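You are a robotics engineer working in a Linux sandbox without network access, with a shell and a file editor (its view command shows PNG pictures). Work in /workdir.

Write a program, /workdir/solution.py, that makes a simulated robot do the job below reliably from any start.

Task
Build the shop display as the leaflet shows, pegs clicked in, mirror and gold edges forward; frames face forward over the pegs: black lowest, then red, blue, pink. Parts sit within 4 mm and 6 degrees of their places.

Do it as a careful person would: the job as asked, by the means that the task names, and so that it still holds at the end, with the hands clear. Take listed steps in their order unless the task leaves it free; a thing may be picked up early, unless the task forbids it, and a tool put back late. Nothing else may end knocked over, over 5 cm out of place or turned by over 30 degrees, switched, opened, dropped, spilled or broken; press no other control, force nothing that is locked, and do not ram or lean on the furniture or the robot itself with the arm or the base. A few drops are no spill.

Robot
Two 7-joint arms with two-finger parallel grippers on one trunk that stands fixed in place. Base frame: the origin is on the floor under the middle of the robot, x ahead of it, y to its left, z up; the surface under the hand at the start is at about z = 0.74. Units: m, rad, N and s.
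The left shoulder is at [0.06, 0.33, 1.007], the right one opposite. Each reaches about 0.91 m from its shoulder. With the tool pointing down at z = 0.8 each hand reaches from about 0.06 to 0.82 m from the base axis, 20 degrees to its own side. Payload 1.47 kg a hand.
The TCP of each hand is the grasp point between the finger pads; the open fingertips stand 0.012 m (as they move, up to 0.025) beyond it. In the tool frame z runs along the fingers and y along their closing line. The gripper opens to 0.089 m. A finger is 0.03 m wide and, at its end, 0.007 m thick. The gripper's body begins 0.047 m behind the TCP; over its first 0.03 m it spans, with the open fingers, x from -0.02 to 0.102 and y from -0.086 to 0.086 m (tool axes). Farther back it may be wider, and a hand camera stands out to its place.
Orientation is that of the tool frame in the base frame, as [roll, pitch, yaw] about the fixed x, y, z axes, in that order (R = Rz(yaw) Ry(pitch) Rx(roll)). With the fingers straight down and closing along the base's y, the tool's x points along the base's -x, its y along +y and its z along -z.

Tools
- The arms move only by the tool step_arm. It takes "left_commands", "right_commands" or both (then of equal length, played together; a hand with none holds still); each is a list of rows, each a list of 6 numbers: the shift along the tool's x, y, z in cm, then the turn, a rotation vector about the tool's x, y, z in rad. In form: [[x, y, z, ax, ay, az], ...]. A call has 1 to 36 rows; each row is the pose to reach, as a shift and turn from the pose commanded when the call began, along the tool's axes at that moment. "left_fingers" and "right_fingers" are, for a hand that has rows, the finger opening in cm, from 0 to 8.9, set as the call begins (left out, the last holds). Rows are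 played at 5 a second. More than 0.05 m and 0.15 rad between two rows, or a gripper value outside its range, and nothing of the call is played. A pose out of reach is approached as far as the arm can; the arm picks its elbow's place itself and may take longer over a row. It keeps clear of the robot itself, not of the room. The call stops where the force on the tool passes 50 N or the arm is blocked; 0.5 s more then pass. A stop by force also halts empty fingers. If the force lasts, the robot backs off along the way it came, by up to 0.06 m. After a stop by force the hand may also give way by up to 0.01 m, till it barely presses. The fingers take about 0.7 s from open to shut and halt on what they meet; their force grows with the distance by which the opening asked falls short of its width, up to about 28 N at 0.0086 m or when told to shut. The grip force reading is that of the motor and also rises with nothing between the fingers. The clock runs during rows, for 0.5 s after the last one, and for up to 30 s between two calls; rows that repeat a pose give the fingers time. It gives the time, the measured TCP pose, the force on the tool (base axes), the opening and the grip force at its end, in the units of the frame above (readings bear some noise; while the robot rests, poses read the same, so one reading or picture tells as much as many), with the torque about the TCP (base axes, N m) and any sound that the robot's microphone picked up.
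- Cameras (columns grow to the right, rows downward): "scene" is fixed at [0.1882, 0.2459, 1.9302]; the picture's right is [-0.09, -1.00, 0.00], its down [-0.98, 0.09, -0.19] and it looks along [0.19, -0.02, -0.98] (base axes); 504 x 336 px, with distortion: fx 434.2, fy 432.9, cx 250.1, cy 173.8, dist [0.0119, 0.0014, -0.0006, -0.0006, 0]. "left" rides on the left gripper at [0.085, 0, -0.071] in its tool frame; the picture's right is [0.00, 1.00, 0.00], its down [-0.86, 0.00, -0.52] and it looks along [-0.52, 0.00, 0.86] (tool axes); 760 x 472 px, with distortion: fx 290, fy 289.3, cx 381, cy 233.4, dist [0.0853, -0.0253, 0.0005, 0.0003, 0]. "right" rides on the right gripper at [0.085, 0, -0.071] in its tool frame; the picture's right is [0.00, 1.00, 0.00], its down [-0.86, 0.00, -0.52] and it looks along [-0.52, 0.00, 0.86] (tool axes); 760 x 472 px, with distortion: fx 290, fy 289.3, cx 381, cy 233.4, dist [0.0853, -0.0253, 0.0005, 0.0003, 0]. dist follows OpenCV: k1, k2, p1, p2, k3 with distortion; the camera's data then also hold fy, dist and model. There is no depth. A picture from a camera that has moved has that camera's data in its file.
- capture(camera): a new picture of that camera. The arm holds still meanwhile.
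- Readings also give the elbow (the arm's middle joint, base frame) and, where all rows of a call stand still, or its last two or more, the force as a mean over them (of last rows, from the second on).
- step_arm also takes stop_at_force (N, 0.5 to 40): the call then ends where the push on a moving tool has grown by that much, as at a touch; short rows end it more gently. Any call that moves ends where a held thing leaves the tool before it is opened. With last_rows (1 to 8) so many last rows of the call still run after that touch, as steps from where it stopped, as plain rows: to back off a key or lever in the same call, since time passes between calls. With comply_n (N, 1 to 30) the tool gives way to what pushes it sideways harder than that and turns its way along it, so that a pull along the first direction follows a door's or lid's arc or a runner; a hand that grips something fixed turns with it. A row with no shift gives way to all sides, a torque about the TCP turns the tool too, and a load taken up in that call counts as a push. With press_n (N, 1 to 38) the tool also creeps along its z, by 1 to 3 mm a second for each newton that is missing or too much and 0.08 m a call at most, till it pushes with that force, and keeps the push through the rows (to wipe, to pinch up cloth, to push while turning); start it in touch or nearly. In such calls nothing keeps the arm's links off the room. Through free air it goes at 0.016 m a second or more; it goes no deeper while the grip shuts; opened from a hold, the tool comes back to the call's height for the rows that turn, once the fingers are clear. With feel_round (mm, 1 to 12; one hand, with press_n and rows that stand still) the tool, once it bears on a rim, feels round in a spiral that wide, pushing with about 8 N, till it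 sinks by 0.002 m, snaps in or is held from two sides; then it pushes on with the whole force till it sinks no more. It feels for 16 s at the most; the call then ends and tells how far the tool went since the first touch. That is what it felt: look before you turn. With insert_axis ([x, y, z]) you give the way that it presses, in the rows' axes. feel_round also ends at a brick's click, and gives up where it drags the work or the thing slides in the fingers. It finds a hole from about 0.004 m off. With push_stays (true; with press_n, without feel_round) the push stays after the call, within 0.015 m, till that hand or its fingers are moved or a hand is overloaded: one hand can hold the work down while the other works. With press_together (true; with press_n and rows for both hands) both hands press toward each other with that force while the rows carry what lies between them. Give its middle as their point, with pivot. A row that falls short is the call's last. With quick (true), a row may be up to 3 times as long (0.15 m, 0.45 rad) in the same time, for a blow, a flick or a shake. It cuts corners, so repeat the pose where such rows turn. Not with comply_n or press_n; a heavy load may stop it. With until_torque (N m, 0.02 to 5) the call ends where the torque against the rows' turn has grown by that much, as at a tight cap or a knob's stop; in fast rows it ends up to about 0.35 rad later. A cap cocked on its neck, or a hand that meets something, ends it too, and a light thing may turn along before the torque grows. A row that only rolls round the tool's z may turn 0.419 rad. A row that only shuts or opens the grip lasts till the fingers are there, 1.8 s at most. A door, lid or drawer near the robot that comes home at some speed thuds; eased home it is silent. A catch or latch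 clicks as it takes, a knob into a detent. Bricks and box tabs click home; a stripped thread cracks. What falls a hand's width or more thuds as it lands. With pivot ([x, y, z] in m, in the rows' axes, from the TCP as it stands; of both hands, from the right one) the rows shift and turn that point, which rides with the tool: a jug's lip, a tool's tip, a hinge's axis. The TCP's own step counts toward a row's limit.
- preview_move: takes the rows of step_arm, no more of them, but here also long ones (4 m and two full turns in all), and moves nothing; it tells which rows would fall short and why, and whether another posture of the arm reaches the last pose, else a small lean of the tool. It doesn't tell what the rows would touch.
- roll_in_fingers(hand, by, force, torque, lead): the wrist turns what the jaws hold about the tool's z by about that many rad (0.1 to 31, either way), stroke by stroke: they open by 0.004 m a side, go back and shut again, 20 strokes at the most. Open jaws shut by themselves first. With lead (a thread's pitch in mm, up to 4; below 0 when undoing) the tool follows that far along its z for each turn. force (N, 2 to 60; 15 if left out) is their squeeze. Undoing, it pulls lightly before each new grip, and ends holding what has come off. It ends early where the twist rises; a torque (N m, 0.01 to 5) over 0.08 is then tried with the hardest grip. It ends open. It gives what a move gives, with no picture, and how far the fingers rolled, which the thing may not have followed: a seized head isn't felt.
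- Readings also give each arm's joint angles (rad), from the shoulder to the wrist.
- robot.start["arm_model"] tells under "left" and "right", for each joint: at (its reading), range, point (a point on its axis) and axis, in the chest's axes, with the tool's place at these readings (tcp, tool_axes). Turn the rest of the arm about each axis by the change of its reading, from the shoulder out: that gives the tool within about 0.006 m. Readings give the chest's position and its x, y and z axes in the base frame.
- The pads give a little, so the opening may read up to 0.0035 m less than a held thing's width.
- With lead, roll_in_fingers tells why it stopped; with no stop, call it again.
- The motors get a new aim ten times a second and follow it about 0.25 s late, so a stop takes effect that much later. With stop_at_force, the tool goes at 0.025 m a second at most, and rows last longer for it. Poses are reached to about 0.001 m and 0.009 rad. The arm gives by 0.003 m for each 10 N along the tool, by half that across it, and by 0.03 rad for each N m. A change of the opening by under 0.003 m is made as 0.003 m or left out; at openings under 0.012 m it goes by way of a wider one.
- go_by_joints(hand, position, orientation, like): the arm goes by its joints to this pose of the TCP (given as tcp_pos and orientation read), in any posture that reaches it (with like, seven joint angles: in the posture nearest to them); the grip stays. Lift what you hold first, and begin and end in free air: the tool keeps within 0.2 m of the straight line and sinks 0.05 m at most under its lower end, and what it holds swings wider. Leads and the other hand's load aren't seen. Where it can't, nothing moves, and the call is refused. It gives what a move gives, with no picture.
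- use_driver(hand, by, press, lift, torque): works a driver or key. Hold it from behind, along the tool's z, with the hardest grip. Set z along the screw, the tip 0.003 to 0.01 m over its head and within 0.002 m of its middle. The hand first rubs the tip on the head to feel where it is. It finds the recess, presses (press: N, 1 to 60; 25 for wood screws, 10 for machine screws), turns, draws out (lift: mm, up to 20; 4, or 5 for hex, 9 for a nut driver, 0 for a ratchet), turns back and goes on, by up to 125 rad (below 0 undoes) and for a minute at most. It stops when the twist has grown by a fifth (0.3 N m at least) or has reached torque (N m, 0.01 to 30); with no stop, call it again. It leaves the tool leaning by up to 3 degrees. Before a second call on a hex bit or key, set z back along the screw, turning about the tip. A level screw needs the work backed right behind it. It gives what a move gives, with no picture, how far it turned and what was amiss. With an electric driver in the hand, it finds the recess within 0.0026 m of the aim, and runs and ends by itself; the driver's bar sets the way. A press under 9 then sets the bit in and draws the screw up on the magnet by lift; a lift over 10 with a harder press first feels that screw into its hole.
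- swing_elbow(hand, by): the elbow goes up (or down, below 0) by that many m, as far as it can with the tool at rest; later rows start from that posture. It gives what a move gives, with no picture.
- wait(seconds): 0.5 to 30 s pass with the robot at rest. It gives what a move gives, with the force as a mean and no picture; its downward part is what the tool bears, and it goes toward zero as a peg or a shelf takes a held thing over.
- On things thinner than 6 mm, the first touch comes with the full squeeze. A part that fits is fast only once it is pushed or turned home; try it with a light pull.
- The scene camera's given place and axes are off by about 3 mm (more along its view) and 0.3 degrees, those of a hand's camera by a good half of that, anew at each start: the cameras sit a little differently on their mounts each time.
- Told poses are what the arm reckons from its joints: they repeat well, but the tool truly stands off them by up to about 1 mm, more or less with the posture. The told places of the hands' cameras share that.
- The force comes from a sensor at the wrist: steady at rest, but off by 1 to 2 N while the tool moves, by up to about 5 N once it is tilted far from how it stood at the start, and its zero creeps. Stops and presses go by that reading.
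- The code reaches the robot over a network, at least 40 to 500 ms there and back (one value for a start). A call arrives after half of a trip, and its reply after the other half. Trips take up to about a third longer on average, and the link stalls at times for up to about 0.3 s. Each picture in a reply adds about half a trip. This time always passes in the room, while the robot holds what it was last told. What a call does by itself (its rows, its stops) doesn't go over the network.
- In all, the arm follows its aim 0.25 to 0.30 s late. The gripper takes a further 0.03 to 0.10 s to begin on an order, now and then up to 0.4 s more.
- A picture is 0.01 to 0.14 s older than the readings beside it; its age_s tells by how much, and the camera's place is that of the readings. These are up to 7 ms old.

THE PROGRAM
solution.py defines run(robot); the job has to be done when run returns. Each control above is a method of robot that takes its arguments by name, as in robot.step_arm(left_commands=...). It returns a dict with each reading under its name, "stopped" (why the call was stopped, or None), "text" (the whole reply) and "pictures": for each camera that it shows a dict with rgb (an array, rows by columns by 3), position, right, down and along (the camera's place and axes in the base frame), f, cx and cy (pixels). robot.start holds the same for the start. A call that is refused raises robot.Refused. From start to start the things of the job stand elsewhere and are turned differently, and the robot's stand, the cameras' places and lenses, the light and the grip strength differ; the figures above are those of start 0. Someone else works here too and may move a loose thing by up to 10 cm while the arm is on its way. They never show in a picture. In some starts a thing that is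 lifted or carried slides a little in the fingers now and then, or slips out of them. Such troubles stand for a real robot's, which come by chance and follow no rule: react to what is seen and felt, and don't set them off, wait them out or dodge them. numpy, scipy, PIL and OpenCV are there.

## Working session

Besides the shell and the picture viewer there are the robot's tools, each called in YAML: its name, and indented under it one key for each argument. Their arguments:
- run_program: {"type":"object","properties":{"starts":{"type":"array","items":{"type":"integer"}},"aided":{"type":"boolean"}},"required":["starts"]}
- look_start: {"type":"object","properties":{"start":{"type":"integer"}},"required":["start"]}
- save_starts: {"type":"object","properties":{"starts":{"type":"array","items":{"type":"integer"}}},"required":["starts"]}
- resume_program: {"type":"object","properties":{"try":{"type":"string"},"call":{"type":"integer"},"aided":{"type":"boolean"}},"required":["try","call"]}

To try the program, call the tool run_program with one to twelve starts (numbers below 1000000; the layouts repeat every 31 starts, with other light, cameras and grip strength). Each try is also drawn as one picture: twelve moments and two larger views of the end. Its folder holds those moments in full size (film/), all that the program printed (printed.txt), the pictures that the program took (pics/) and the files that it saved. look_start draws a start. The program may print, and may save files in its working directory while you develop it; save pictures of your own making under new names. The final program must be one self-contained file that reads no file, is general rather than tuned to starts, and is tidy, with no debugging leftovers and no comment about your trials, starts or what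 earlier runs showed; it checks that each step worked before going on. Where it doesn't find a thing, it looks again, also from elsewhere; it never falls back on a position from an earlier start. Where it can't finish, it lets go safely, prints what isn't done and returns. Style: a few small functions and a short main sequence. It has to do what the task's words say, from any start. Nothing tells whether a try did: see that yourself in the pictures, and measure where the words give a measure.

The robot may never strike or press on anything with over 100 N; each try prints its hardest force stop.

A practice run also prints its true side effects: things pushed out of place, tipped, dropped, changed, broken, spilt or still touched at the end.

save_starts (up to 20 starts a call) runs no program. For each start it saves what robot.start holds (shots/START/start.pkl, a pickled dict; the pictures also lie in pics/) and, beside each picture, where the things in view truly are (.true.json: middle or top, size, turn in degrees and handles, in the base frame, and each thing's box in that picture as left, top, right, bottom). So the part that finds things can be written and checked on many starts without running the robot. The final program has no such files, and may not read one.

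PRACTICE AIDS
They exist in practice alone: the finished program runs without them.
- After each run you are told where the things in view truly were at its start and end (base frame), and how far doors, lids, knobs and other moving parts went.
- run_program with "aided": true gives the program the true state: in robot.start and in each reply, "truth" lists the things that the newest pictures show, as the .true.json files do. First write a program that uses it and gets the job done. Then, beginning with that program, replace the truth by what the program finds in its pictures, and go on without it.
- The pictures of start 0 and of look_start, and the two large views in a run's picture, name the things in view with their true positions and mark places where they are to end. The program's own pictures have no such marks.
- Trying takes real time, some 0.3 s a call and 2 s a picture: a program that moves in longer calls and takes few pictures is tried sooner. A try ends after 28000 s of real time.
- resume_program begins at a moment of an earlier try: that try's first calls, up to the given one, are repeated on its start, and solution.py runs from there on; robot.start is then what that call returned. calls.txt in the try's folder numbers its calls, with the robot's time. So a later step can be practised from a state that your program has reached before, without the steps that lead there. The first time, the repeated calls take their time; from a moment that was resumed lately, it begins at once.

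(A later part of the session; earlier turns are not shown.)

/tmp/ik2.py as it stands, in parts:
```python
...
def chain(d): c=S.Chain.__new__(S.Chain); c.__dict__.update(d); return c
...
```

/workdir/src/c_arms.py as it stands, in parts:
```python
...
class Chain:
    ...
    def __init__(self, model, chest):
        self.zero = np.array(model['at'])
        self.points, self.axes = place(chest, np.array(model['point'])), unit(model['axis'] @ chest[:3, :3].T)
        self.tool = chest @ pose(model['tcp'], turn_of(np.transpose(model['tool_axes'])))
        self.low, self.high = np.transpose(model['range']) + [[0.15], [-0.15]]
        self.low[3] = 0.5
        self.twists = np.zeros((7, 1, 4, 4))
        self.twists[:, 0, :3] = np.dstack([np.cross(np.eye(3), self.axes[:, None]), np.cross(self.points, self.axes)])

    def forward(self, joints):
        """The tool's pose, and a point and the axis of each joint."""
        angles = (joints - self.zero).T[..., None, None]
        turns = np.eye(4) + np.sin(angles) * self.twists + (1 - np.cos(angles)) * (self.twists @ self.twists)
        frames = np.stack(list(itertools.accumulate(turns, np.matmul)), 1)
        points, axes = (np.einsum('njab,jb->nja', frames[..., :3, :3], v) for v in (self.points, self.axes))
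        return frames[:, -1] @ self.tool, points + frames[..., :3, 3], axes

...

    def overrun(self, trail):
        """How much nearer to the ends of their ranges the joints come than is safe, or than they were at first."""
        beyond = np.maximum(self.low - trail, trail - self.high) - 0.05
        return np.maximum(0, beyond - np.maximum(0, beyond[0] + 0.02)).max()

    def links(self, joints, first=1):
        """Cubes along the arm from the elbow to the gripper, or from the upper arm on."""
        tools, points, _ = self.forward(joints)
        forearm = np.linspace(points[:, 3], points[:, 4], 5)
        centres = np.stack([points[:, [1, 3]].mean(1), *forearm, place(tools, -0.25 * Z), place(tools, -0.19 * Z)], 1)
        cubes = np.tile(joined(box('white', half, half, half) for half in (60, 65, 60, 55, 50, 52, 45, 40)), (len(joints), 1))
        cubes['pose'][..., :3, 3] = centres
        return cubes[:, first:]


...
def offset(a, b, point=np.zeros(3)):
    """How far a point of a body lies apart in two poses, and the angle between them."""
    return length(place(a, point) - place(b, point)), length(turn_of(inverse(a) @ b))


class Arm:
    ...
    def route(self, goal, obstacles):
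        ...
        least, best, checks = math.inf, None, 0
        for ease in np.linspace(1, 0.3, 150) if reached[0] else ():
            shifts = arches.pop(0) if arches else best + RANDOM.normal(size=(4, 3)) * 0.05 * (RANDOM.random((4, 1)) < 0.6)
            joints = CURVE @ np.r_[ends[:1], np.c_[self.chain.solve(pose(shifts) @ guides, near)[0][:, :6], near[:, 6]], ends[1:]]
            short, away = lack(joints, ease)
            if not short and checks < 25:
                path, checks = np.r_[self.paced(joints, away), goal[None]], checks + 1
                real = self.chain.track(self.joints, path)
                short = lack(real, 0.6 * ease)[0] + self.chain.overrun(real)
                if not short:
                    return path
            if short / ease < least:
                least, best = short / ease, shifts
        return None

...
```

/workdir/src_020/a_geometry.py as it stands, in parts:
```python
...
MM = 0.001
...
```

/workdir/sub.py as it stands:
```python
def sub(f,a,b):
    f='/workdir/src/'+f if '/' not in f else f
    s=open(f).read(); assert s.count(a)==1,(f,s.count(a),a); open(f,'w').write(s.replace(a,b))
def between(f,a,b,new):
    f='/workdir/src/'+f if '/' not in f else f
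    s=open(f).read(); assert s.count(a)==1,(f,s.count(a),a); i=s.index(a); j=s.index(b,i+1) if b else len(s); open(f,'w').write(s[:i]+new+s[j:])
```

```bash
cd /workdir && cat dev/dry.py dev/both.sh dev/build.sh dev/trace.py; cat dev/wrap.txt; nproc; free -g
```

```text
# dry run: exact kinematics, perception that confirms what is believed
import sys; sys.path.insert(0,'/workdir'); sys.path.insert(0,'/workdir/dev')
L=list(map(int,sys.argv[1:])); sys.argv=['x']; from off import *; import traceback
from scipy.spatial.transform import Rotation
class Mock:
    Refused=KeyError
    def __init__(m,B): m.B=B; m.t=0; m.pics=0; m.next_width=None; m.state={a.side:[a.aim.copy(),a.joints.copy(),0.089] for a in B.arms}; m.bear=False
    def reply(m,text=''):
        r=dict(stopped=None,text=text)
        for s,(T,q,w) in m.state.items(): r.update({s+'_tcp_pos':T[:3,3],s+'_orientation':Rotation.from_matrix(T[:3,:3]).as_euler('xyz'),s+'_joint angles':q,s+'_gripper_width':w,s+'_force':np.zeros(3),s+'_moment':np.zeros(3)})
        return r
    def go_by_joints(m,hand,position,orientation,like): m.state[hand][1]=np.array(like); m.t+=3; LOG.append('go'); return m.reply()
    def step_arm(m,**k):
        text=''
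        for a in m.B.arms:
            rows=k.get(a.side+'_commands')
            if rows is None: continue
            st=m.state[a.side]; rows=np.array(rows); P=st[0]@S.pose(rows[:,:3]/100,rows[:,3:]); assert len(rows)<=36
            d,an=S.offset(np.r_[st[0][None],P[:-1]],P); assert d.max()<0.0501 and an.max()<0.1501,(d.max(),an.max())
            Q=a.chain.track(st[1],P); bad=((Q<a.chain.low-0.15-[0,0,0,.4,0,0,0])|(Q>a.chain.high+0.15)).any(1)|(S.offset(a.chain.forward(Q)[0],P)[0]>0.003)
            n=bad.argmax() if bad.any() else len(P)
            if bad.any(): text='out of reach'; LOG.append('REACH'+str(Q[n].round(1)))
            if n: st[0],st[1]=P[n-1],Q[n-1]
            m.t+=n*0.2+0.8
            f=k.get(a.side+'_fingers')
            if f is not None: st[2]=f/100 if f>0 else m.next_width if m.next_width else st[2] if a.held else 0
        return m.reply(text)
def bear(arm,force,rounds=4): arm.robot.t+=1.6; arm.clicks+=force>15
S.Arm.bear=bear
LOG=[]
rt=S.Arm.route
def route(arm,goal,obs):
    r=rt(arm,goal,obs)
    if r is None: LOG.append('noroute')
    return r
S.Arm.route=route
def note(name):
    f=getattr(S,name)
    def g(*a):
        t=[x for x in a if isinstance(x,(S.Thing,S.Seat))]; LOG.append(dict(set_aside='ASIDE:',unblock='UNBLOCK:',draw_display='DRAW',put_down='put',hand_over='H',insert='',seek='SEEK:')[name]+(t[0].kind.name[:3] if t else ''))
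        if name=='draw_display': B=a[0]; LOG[-1]+=str(((B.site-B.plinth.pose)[:2,3]*1000).round())+f'{np.degrees(S.turn_of(B.site@S.inverse(B.plinth.pose))[2]):.0f}'
        return f(*a)
    setattr(S,name,g)
for n in 'set_aside unblock draw_display put_down hand_over insert'.split(): note(n)
co=S.close_on
def close_on(arm,thing,grasp):
    arm.robot.next_width=grasp['width']
    try: co(arm,thing,grasp)
    finally: arm.robot.next_width=None
S.close_on=close_on
def look(B,arm): arm.robot.pics+=1; return types.SimpleNamespace(camera=arm.pose@arm.mount)
S.Bench.look=look; S.overview=lambda B:[]; S.survey=lambda B,v:None
S.refit=lambda shape,views,others,starts,play,roam:S.Fit(starts[0],90,100); S.fit=lambda shape,views,others,start,play,**k:S.Fit(start,90,100)
def seek(B,t):
    sp=S.free_spots(B,t,t.kind.resting[0],B.boxes(t),50); t.pose=sp[np.argmin(sp[:,0,3]+abs(sp[:,1,3]))]; t.lost=False; LOG.append('SEEK:'+t.kind.name[:3])
S.seek=seek; S.print=lambda *a:LOG.append('['+' '.join(map(str,a))+']')
Bench=S.Bench
for s in L:
    S.Bench=Bench; B=scene(s); m=Mock(B); LOG.clear(); t0=time.time()
    for a in B.arms: a.robot=m
    class F:
        park=Bench.park
        def __new__(c,r): return B
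    S.Bench=F
    try: S.run(m)
    except Exception: traceback.print_exc()
    print(f'{s:2d}',' '.join(LOG),f'robot {m.t:.0f}s pics {m.pics} cpu {time.time()-t0:.0f}s',flush=True)
#!/bin/bash
# both.sh script starts...
s=$1; shift; a=(); b=(); k=0
for x in "$@"; do if ((k++%2)); then b+=($x); else a+=($x); fi; done
export OMP_NUM_THREADS=1
python $s ${a[@]} > /tmp/s0.txt 2>&1 & python $s ${b[@]} > /tmp/s1.txt 2>&1; wait; cat /tmp/s0.txt /tmp/s1.txt
#!/bin/bash
# build.sh [limit]  -> dev build ; build.sh final -> final build
cd /workdir
if [ "$1" = final ]; then cat src/*.py > solution.py; else
{ cat src/*.py; echo; echo "_LIMIT = ${1:-2500}"; echo "_WRAP = '$(cat dev/wrap.txt)'"; cat dev/trace.py; } > solution.py; fi
python -m py_compile solution.py && wc -l solution.py


# ================================================================ DEV TRACE (not part of the final program)
import pickle, time, traceback
_T = dict(call=0, clock=0.0, depth=0, truth=[], vis=0, cpu=time.process_time())
_LOG, _EV = open('log.txt', 'w', buffering=1), open('events.pkl', 'wb')
def _f(v, k=1000, d=1): return '(' + ' '.join(f'{x * k:.{d}f}' for x in np.ravel(v)) + ')'
def _log(s): _LOG.write(f"{_T['clock']:6.0f} #{_T['call']:<4d}" + ' ' * _T['depth'] + s + '\n')
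_NAMES = {'plinth': 'plinth', 'side panel': 'side panel', 'shelf': 'shelf', 'peg': 'peg', 'mirror': 'mirror panel', 'header': 'header', 'name plate': 'name plate'}
def _truth(thing):
    key = 'frame' if 'frame' in thing.kind.name else _NAMES.get(thing.kind.name)
    c = [t for t in _T['truth'] if key and key in t.get('name', '') and 'centre' in t]
    if not c or thing.pose is None: return ''
    mine = place(thing.pose, np.array([0, 2.5, 23.3]) * MM) if key == 'frame' else thing.centre()
    t = min(c, key=lambda t: length(mine - t['centre']))
    return f" | est-true {_f(mine - t['centre'])} yaw {t.get('yaw')} tilt {t.get('tilt')}"
def _where(T):
    return f"{_f(T[:3, 3], d=0)} yaw {math.degrees(math.atan2(T[1, 0], T[0, 0])):.1f} tilt {math.degrees(math.acos(np.clip(T[2, 2], -1, 1))):.1f}"
def _show(a):
    if isinstance(a, Thing): return a.kind.name + '@' + ('?' if a.pose is None else _f(a.centre(), d=0))
    if isinstance(a, Seat): return f'seat {a.kind.name} {_f(a.at[:3, 3], d=0)}'
    if isinstance(a, Arm): return a.side
    if isinstance(a, Kind): return a.name
    if isinstance(a, Hold): return f"{a.arm.side} grasp at{_f(a.grasp['at'], d=0)} z{_f(a.grasp['entry'][:3, 2], 1, 2)} x{_f(a.grasp['entry'][:3, 0], 1, 2)} w{a.grasp['width'] * 1000:.0f}" + ' lean' * bool(np.abs(a.grasp['entry'] - a.grasp['tool']).max() > 1e-6)
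    if isinstance(a, Plan): return f'plan {a.cost:.1f} ' + ' > '.join(_show(h) for h in (a.first, a.second) if h) + ('' if a.spot is None else ' spot ' + _where(a.spot))
    if isinstance(a, np.ndarray) and a.shape == (4, 4): return _where(a)
    if isinstance(a, (float, int, bool, np.bool_)): return f'{a:.3g}'
    return ''
def _state(bench): return [(t.kind.name, t.pose, t.lost, t.fallen, next((k for k, s in enumerate(bench.seats) if s.thing is t), None)) for t in bench.things]
def _wrap(name, owner=None):
    f = getattr(owner, name) if owner else globals()[name]
    def g(*a, **k):
        _log(name + ' ' + ' '.join(filter(None, map(_show, a)))); _T['depth'] += 1; t0 = time.process_time()
        if name in ('bring', 'prepare', 'seek', 'inspect'):
            b = a[0]; pickle.dump(dict(kind='state', name=name, call=_T['call'], things=_state(b), outline=b.outline, arms=[(x.aim, x.joints, x.width, x.mount, x.gain) for x in b.arms]), _EV)
        try:
            r = f(*a, **k)
            extra = ''
            if name == 'track': extra = _where(a[1].pose) + _truth(a[1])
            if name == 'track_held': extra = _where(a[1].held.pose) + _truth(a[1].held)
            if name == 'sits_right': extra = _where(a[2].pose) + _truth(a[2])
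            if name == 'survey':
                for t in a[0].things: _log(f'  {t.kind.name} {_where(t.pose)} {"LOST" * bool(t.lost)}')
            if name in ('best_plan', 'choose_site', 'plan_aside'): extra = f'cpu {time.process_time() - t0:.1f}'
            if _show(r) or extra: _log('= ' + _show(r) + ' ' + extra)
            return r
        except Trouble as e:
            if not getattr(e, 'told', 0): _log('TROUBLE ' + str(e)); e.told = 1
            raise
        finally: _T['depth'] -= 1
    setattr(owner, name, g) if owner else globals().__setitem__(name, g)
for _n in _WRAP.split():
    if _n in globals(): _wrap(_n)
_wrap('straighten', Arm); _wrap('move', Bench); _wrap('feel_round', Arm); _wrap('bear', Arm); _wrap('park', Bench)
_misfit = misfit
def misfit(thing, where):
    r = _misfit(thing, where); k = offset(thing.pose, where @ thing.kind.twins, thing.kind.shape.centre)[1].argmin(); d = inverse(where) @ thing.pose @ inverse(thing.kind.twins[k])
    _log(f'misfit {r:.2f} {_f(place(d, thing.kind.shape.centre) - thing.kind.shape.centre)} {_f(turn_of(d), 57.3)}'); return r
_vinit = View.__init__
def _view(self, picture, *a): _vinit(self, picture, *a); self.file = picture.get('file')
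View.__init__ = _view
_shape_of, _SHAPES = shape_of, {}
def shape_of(*seats):
    r = _shape_of(*seats); _SHAPES[id(r)] = [next(k for k, s in enumerate(leaflet_seats()) if s.kind is seat.kind and np.allclose(s.at, seat.at)) for seat in seats]; return r
def _names(shape): return _SHAPES.get(id(shape)) or next((k.name for k in KINDS.values() if k.shape is shape), '')
def _vision(name):
    f = globals()[name]
    def g(shape, views, others, *a, **k):
        _T['vis'] += 1; t0 = time.process_time()
        try: r = f(shape, views, others, *a, **k)
        finally: _T['vis'] -= 1
        if not _T['vis']:
            s = a[0] if name == 'fit' else a[0][0]
            _log(f'{name} share {r.share:.2f} of {r.expected}' + ('' if name == 'find' else f' moved {_f(place(r.pose, shape.centre) - place(s, shape.centre))} {_f(turn_of(r.pose @ inverse(s)), 57.3)}') + f' cpu {time.process_time() - t0:.1f}')
            pickle.dump(dict(kind=name, call=_T['call'], names=_names(shape), boxes=shape.boxes, views=[(v.file, v.camera, v.robot_boxes, v.gain) for v in views], others=others,
                             args=[vars(x) if isinstance(x, Play) else None if callable(x) else x for x in a], result=vars(r), truth=_T['truth']), _EV); _EV.flush()
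        return r
    globals()[name] = g
for _n in ('fit', 'refit', 'find'): _vision(_n)
class _Enough(BaseException): pass
class _Skip(Exception): pass
_fill, _attempt = fill, attempt
def attempt(step, bench, *a):
    if _T.get('seat', 0) >= 3 and step is bring: raise _Skip
    if _T.get('all', 0) >= 9: raise _Enough
    def counted(*a):
        try: step(*a)
        except Trouble as e:
            if not any(w in str(e) for w in ('not where it was', 'slipped', 'no room')): _T['seat'] = _T.get('seat', 0) + 1; _T['all'] = _T.get('all', 0) + 1
            raise
    _attempt(counted, bench, *a)
def fill(bench, seat):
    _T['seat'] = 0
    if all(s.thing or s.kind.shape is PEG for s in seat.on) and not (seat.kind.shape is PEG and _T.get('nopeg')):
        try: _fill(bench, seat)
        except (Trouble, _Skip) as e: print('GAVE UP', seat.kind.name); _log('GAVE UP ' + seat.kind.name); _T['nopeg'] = _T.get('nopeg') or seat.kind.shape is PEG
    _T['seat'] = 0
_inspect = inspect
def inspect(bench):
    if all(s.thing for s in bench.seats): _inspect(bench)
class _Robot:
    def __init__(self, robot): self._r = robot
    def __getattr__(self, name):
        f = getattr(self._r, name)
        if name in ('start', 'Refused'): return f
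        def g(**k):
            if _T['clock'] > _LIMIT: raise _Enough
            r = f(**k); _T['call'] += 1; _T['clock'] = r.get('clock', _T['clock'])
            if name == 'capture':
                r['pictures'][k['camera']]['file'] = f"{_T['call']:03d}_{k['camera']}"; _T['truth'] = r.get('truth') or []; _log('picture ' + k['camera'])
            else:
                s = k.get('hand') or ('left' if 'left_commands' in k else 'right')
                opt = ' '.join(f'{a.split("_")[-1] if "fing" in a else a}={np.round(b, 1)}' for a, b in k.items() if 'commands' not in a and a not in ('insert_axis', 'hand', 'position', 'orientation', 'like'))
                heard = ' '.join(l for l in r['text'].split('\n') if "reach" in l or l.split(":")[0] not in r or l.startswith('stopped') and r['stopped'])
                _log(f"{name[:4]} {s[0]} n={len(k.get(s + '_commands', ()))} {opt} -> {_f(r[s + '_tcp_pos'])} F{_f(r[s + '_force'], 1)}{' M' + _f(r[s + '_moment'], 1, 2) if r['stopped'] else ''}{' SNAP' * ('snap' in r['text'])} w{r[s + '_gripper_width'] * 1000:.1f} {heard[:230]}" + (' q' + _f(r[s + '_joint angles'], 1, 2) if len(k.get(s + '_commands', ())) > 6 and 'stop_at_force' not in k else ''))
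            return r
        return g
_run = run
def run(robot):
    try: _run(_Robot(robot))
    except _Enough: print('time limit')
    except Exception: _log(traceback.format_exc()); print(traceback.format_exc()[-400:])
    print(f"clock {_T['clock']:.0f} calls {_T['call']} cpu {time.process_time() - _T['cpu']:.0f}")
overview survey track track_held seek look_at best_plan choose_site close_on let_go take_hold take_over reach_in hand_over put_down seat_pose insert work_in click_in sits_right confirm draw_display empty_hands set_aside unblock make_room prepare bring inspect
2
               total        used        free      shared  buff/cache   available
Mem:               3           0           3           0           0           3
Swap:              0           0           0
```

```bash
cd /workdir; cat dev/lg.py; cat dev/rp.py; cat dev/off.py
```

```text
import sys,re
# lg.py RUN from to : compact log
run=sys.argv[1]; a=int(sys.argv[2]) if len(sys.argv)>2 else 0; b=int(sys.argv[3]) if len(sys.argv)>3 else 10**9; deep=int(sys.argv[4]) if len(sys.argv)>4 else 99
out=[]
for l in open('/workdir/runs/'+run.replace('_','_start')+'/log.txt'):
    m=re.match(r'\s*(\d+) #(\d+)\s*?( *)(\S.*)',l[:].rstrip())
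    if not m: out.append(l.rstrip()); continue
    t,c=int(m[1]),int(m[2]); s=m[4]; depth=len(l[12:])-len(l[12:].lstrip())
    if not a<=c<=b or depth>deep and 'TROUBLE' not in s: continue
    if s.startswith(('picture','seat_pose')): continue
    s=re.sub(r' cpu 0\.\d','',s); s=re.sub(r' q\(.*\)','',s); s=re.sub(r'; the commanded pose.*','',s); s=re.sub(r'stopped in row (\d+) \(\w+ hand\):',r'STOP\1',s)
    s=s.replace('the force on the tool changed by as much as was asked','touch').replace('stop_at_force','saf').replace('refit share ','').replace('(0 0 0) yaw 0.0 tilt 0.0','').replace('est-true','e-t').replace('-0.0','0').replace('0.0 ','0 ')
    if out and (s.startswith('=') or m[4].startswith('refit') and re.search(r'\btrack',out[-1]) and 'moved' not in out[-1] or m[4].startswith('step') and re.match(r'\S+ +(move|close_on|let_go|feel_down)',out[-1])): out[-1]+=' '+s
    else: out.append(f'{c}'+' '*(1+depth)+s)
print('\n'.join(out))
# replay helpers for traced runs
import sys; sys.path.insert(0,'/workdir'); sys.path.insert(0,'/workdir/dev')
from dv import *; from geo import loadpic; from mont import mont; import pickle,re,time
S=load('h'); np.set_printoptions(precision=2,suppress=True,linewidth=170)
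class Run:
    def __init__(r,name):
        r.dir='/workdir/runs/'+(name if 'start' in name else name.replace('_','_start')); r.ev=[]; f=open(r.dir+'/events.pkl','rb')
        while True:
            try: r.ev.append(pickle.load(f))
            except Exception: break
        mine=[f'{int(m[1]):03d}_{m[2]}' for m in (re.match(r'\s*\d+ #(\d+)\s+picture (\w+)',l) for l in open(r.dir+'/log.txt')) if m]
        files=sorted((p[:-4] for p in glob.glob(r.dir+'/pics/*.png') if not p.split('/')[-1].startswith('000')),key=lambda p:int(p.split('/')[-1].split('_')[0]))
        r.files=dict(zip(mine,files)); r.cache={}
    def view(r,v):
        key=(v[0],v[1].tobytes())
        if key not in r.cache: r.cache[key]=S.View(loadpic(r.files[v[0]]),*v[1:])
        return r.cache[key]
    def at(r,call,kind=None): return [e for e in r.ev if e['call']==call and e['kind']!='state' and kind in (None,e['kind'])]
    def args(r,e): return shape(e['boxes']),[r.view(v) for v in e['views']],e['others'],*[S.Play(**a) if isinstance(a,dict) else a for a in e['args']]
    def pic(r,call): return [f for k,f in r.files.items() if int(k.split('_')[0])==call][0]+'.png'
    def bench(r,call,name=None):
        e=[e for e in r.ev if e['kind']=='state' and e['call']<=call and name in (None,e['name'])][-1]; s=int(r.dir.split('start')[1])%31
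        class R: start=pickle.load(open(f'/workdir/shots/{s}/start.pkl','rb'))
        B=S.Bench(R); B.outline=e['outline']; kinds={**S.KINDS,**{k.name:k for g in S.STOCK for k,_ in g}}
        for n,p,l,f,k in e['things']:
            B.things.append(S.Thing(kinds[n],p,l,f))
            if k is not None: B.seats[k].thing=B.things[-1]
        for a,(aim,q,w,m,g) in zip(B.arms,e['arms']): a.aim=a.pose=aim; a.joints=q; a.width=w; a.mount=m; a.gain=g
        return B
_shapes={}
def shape(boxes):
    for sh in [k.shape for k in S.KINDS.values()]:
        if sh.boxes.shape==boxes.shape and (sh.boxes['paint']==boxes['paint']).all() and np.abs(sh.boxes['pose']-boxes['pose']).max()<0.002: return sh
    if boxes.tobytes() not in _shapes: _shapes[boxes.tobytes()]=S.Shape(boxes)
    return _shapes[boxes.tobytes()]
def ov(v,items,others=None,sc=2,crop=True,pad=40):
    im=overlay(S,v,items,others,sc)[::-1,::-1]
    if crop:
        px,d=v.project(np.concatenate([S.place(T,sh.corners) for sh,T in items])); px=px[d>0.02]
        if len(px):
            a=np.clip(px.min(0)-pad,0,[700,420]).astype(int)*sc; b=np.maximum(np.clip(px.max(0)+pad,0,[760,472]).astype(int)*sc,a+50); im=im[a[1]:b[1],a[0]:b[0]]
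    return im.copy()
def show(r,calls,kinds=('refit','fit','find'),W=620,cols=3,out='view/a.png',pad=30):
    ims,labels=[],[]
    for c in calls:
        c,idx=(c if isinstance(c,tuple) else (c,None))
        for k,e in enumerate(r.at(c)):
            if e['kind'] in kinds and (idx is None or k==idx):
                sh,vs,others,*_=r.args(e)
                for v in vs[:3]:
                    im=ov(v,[(sh,e['result']['pose'])],others,3,True,pad); s=min(W/im.shape[1],W*0.65/im.shape[0])
                    ims.append(cv2.resize(im,None,fx=s,fy=s,interpolation=cv2.INTER_AREA if s<1 else cv2.INTER_CUBIC)); labels.append(f"{c}.{k} {e['result']['matched']/(e['result']['expected']+4):.2f}")
    mont(ims,min(cols,len(ims)),out,labels=labels)
if __name__=='__main__':
    show(Run(sys.argv[1]),[tuple(map(int,a.split('.'))) if '.' in a else int(a) for a in sys.argv[2:]])
# offline planner test with perfect perception
import sys; sys.path.insert(0,'/workdir')
from dv import *; from truth import things; import time,pickle
S=load('h'); np.set_printoptions(precision=2,suppress=True,linewidth=170)
def scene(s):
    class R: start=pickle.load(open(f'/workdir/shots/{s}/start.pkl','rb'))
    B=S.Bench(R); B.outline,L=pickle.load(open(f'/workdir/view/sv{s}.pkl','rb'))
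    B.outline=cv2.convexHull(np.r_[B.outline,B.outline-[0.75,0]*(B.outline[:,:1]>B.outline[:,0].max()-0.05)].astype('f4'))[:,0]
    kinds={**S.KINDS,**{k.name:k for g in S.STOCK for k,_ in g}}
    B.things=[S.Thing(kinds[n],p,l) for n,p,l in L]; B.seats[0].thing=B.things[0]
    TT=[true_pose(S,t) for t in things(s)]
    for t in B.things:
        if t.lost:
            key=[k for k in('header','frame','peg') if k in t.kind.name]
            for kk,_,T in TT:
                if [kk]==key and min(np.linalg.norm(o.centre()-S.place(T,t.kind.shape.centre)) for o in B.things if not o.lost and key[0] in o.kind.name or o is B.things[0])>0.016:
                    t.pose=S.settled(B,t,T); t.lost=False; break
    for a in B.arms: a.aim=a.pose=a.rest(); a.joints=a.chain.solve(a.aim[None])[0][0]
    return B
def desc(t,p):
    g=p.first.grasp; z=(t.pose@g['entry'])[2,2]
    return f"{p.first.arm.side[0]}{'~' if abs(g['entry']-g['tool']).max()>1e-6 else ''}{np.degrees(np.arccos(np.clip(-z,-1,1))):.0f}"+('A' if p.spot is not None else 'H' if p.second else '')+f":{p.cost:.0f}"
if __name__=='__main__':
  for s in map(int,sys.argv[1:]):
    B=scene(s); line=f'{s:2d}'; t0=time.time()
    for seat in B.seats[1:]:
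        C=sorted([t for t in B.loose() if t.kind is seat.kind],key=lambda t:(t.lost,t.pose[0,3])); out=''
        st=S.Seating(B,seat,B.boxes(*C)); t=C[0]
        for k in range(3):
            for t in C:
                p=S.Plan() if t.lost else S.best_plan(B,t,st)
                if p.first: break
            else:
                t=C[0]; free=np.isfinite(S.pick_costs(B,t,S.box('grey',1,1,1))).any()
                out+='?' if t.lost else 'SEAT!' if np.isinf(st.costs).all() else 'PLAN!' if np.isfinite(S.pick_costs(B,t,B.boxes(t))).any() else 'BLOCK!' if free else 'FAR!'; break
            out+=desc(t,p)+'>'*(p.spot is not None)
            if p.spot is None: break
            t.pose=p.spot; C=[t]
        seat.thing=t; t.lost=False; B.note(B.plinth,B.plinth.pose); line+=f' {seat.kind.name[:2].upper()} {out}'
    print(line,f'{time.time()-t0:.0f}s',flush=True)
```

```bash
cd /workdir && cat sub.py && python - <<'E'
from sub import *
sub('dev/dry.py',"LOG.append('REACH'+str(Q[n].round(1)))","LOG.append('REACH'+str(Q[n].round(2))+f'{n}/{len(P)} {S.offset(a.chain.forward(Q)[0],P)[0][n]*1000:.0f}mm '+'>'.join(f.name for f in traceback.extract_stack()[-7:-2]))")
E
time dev/both.sh dev/dry.py 0 1 4 22
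```

```text
def sub(f,a,b):
    f='/workdir/src/'+f if '/' not in f else f
    s=open(f).read(); assert s.count(a)==1,(f,s.count(a),a); open(f,'w').write(s.replace(a,b))
def between(f,a,b,new):
    f='/workdir/src/'+f if '/' not in f else f
    s=open(f).read(); assert s.count(a)==1,(f,s.count(a),a); i=s.index(a); j=s.index(b,i+1) if b else len(s); open(f,'w').write(s[:i]+new+s[j:])
 0 sid sid go she she she she put H peg H peg H peg go H peg go mir hea nam go bla red blu pin noroute REACH[-0.45 -0.3  -0.74  1.48  0.31  1.86 -2.26]8/20 28mm look_at>travel>park>move>follow [the display is built] robot 782s pics 120 cpu 61s
/workdir/src/c_arms.py:157: UserWarning: Gimbal lock detected. Setting third angle to zero since it is not possible to uniquely determine all angles.
  reply = self.robot.step_arm(**options)
 4 sid REACH[ 0.82 -0.03 -1.    2.68 -0.12  0.1  -3.07]6/11 0mm attempt>bring>pick>take_hold>creep REACH[ 0.82 -0.03 -1.    2.68 -0.1   0.09 -3.08]1/9 0mm attempt>bring>pick>take_hold>creep [the fingers met something at the side panel] SEEK:sid sid she she she she H peg H peg put put go H peg H peg go mir hea nam bla red blu put pin go [the display is built] robot 843s pics 129 cpu 52s
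 1 sid sid she she she she H peg put H peg go H peg put go H peg mir hea nam bla red REACH[ 1.83 -0.47 -1.03  2.32  0.08  0.57 -1.1 ]16/22 70mm g>insert>travel>move>follow blu pin REACH[ 2.14 -0.07 -1.55  2.28  0.61  0.68  2.09]5/10 9mm look_round>look_at>travel>move>follow go go [the display is built] robot 816s pics 123 cpu 64s
22 SEEK:peg sid sid she she she she H peg peg put go put go H peg go H peg mir hea nam bla red blu put go pin [the display is built] robot 781s pics 125 cpu 63s
real	2m15.447s
user	4m9.564s
sys	0m1.672s
```

```bash
cd /workdir && python - <<'E'
from sub import *
sub('c_arms.py','''        """How much nearer to the ends of their ranges the joints come than is safe, or than they were at first."""
        beyond = np.maximum(self.low - trail, trail - self.high) - 0.05
        return np.maximum(0, beyond - np.maximum(0, beyond[0] + 0.02)).max()''','''        """How much the joints jump, and how much nearer to the ends of their ranges they come than is safe or than at first."""
        beyond, jump = np.maximum(self.low - trail, trail - self.high) - 0.05, np.abs(np.diff(trail, axis=0)).max() - 0.55
        return np.maximum(0, beyond - np.maximum(0, beyond[0] + 0.02)).max() + 0.1 * np.clip(jump, 0, 1)''')
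sub('c_arms.py',"self.low[3] = 0.5","self.low[3], self.low[6], self.high[6] = 0.5, self.low[6] + 0.07, self.high[6] - 0.07")
E
dev/build.sh 1250 && time dev/both.sh dev/dry.py 8 9 13 17 18 21 1 0
```

```text
1968 solution.py
 8 sid sid DRAW[-34.  13.]1 she she she she H peg put H peg go H peg H peg go mir go put hea nam bla red blu pin go go [the display is built] robot 850s pics 125 cpu 142s
13 sid sid DRAW[-94.  17.]0 she she she she H peg go H peg go H peg H peg mir hea nam bla red blu pin [the display is built] robot 747s pics 119 cpu 134s
18 sid sid she she she she put H peg H peg H peg go H peg mir hea nam bla noroute red blu pin go [the display is built] robot 758s pics 119 cpu 56s
 1 sid sid she she she she H peg put H peg go H peg put H peg go mir hea nam bla red blu pin [the display is built] robot 773s pics 122 cpu 58s
 9 sid sid she she REACH[ 1.75 -0.2  -1.47  2.36 -0.3   0.75  2.07]13/15 22mm g>insert>travel>move>follow go she she H peg go H peg H peg put go H peg mir hea noroute nam bla go red blu pin go [the display is built] robot 809s pics 119 cpu 61s
17 sid sid she she she she H peg go H peg H peg H peg mir hea nam bla red blu pin noroute go [the display is built] robot 722s pics 117 cpu 59s
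21 sid sid she she she she H peg go H peg put H peg H peg go mir hea nam bla red blu noroute pin go [the display is built] robot 731s pics 118 cpu 77s
 0 sid sid she she she she put H peg H peg H peg go H peg mir hea go nam bla red blu REACH[ 1.57 -1.09 -1.95  2.72  1.26  0.33 -2.99]7/11 0mm attempt>bring>pick>take_hold>creep REACH[ 1.57 -1.09 -1.94  2.72  1.26  0.33 -2.98]0/7 0mm attempt>bring>pick>take_hold>creep [the fingers met something at the pink frame] SEEK:pin put pin noroute [the display is built] robot 814s pics 127 cpu 69s
real	6m35.743s
user	10m55.980s
sys	0m3.410s
```

```bash
cd /workdir && python - <<'E'
from sub import *
between('c_arms.py','    def overrun(self, trail):','    def links(','''    def overrun(self, trail, tools):
        """How much the joints fail these poses, and come nearer to the ends of their ranges than is safe or than at first."""
        beyond, missed = np.maximum(self.low - trail, trail - self.high) - 0.05, offset(self.forward(trail)[0], tools)[0] - MM
        return np.maximum(0, beyond - np.maximum(0, beyond[0] + 0.02)).max() + np.maximum(0, missed).sum()

''')
sub('c_arms.py','self.chain.overrun(real)','self.chain.overrun(real, path)')
sub('dev/dry.py',"(Q<a.chain.low-0.15-[0,0,0,.4,0,0,0])|(Q>a.chain.high+0.15)","(Q<a.chain.low-0.15-[0,0,0,.4,0,0,.07])|(Q>a.chain.high+0.15+np.eye(7)[6]*.07)")
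E
dev/build.sh 1250 && time dev/both.sh dev/dry.py 9 5
```

```text
1968 solution.py
 9 sid sid she she she she H peg H peg H peg put H peg mir hea noroute nam bla go red blu pin go [the display is built] robot 792s pics 119 cpu 59s
 5 ASIDE:peg put sid sid go she she she she H peg H peg go H peg go put H peg mir hea go nam bla red go blu pin [the display is built] robot 826s pics 124 cpu 60s
real	1m5.673s
user	2m7.648s
sys	0m1.155s
```

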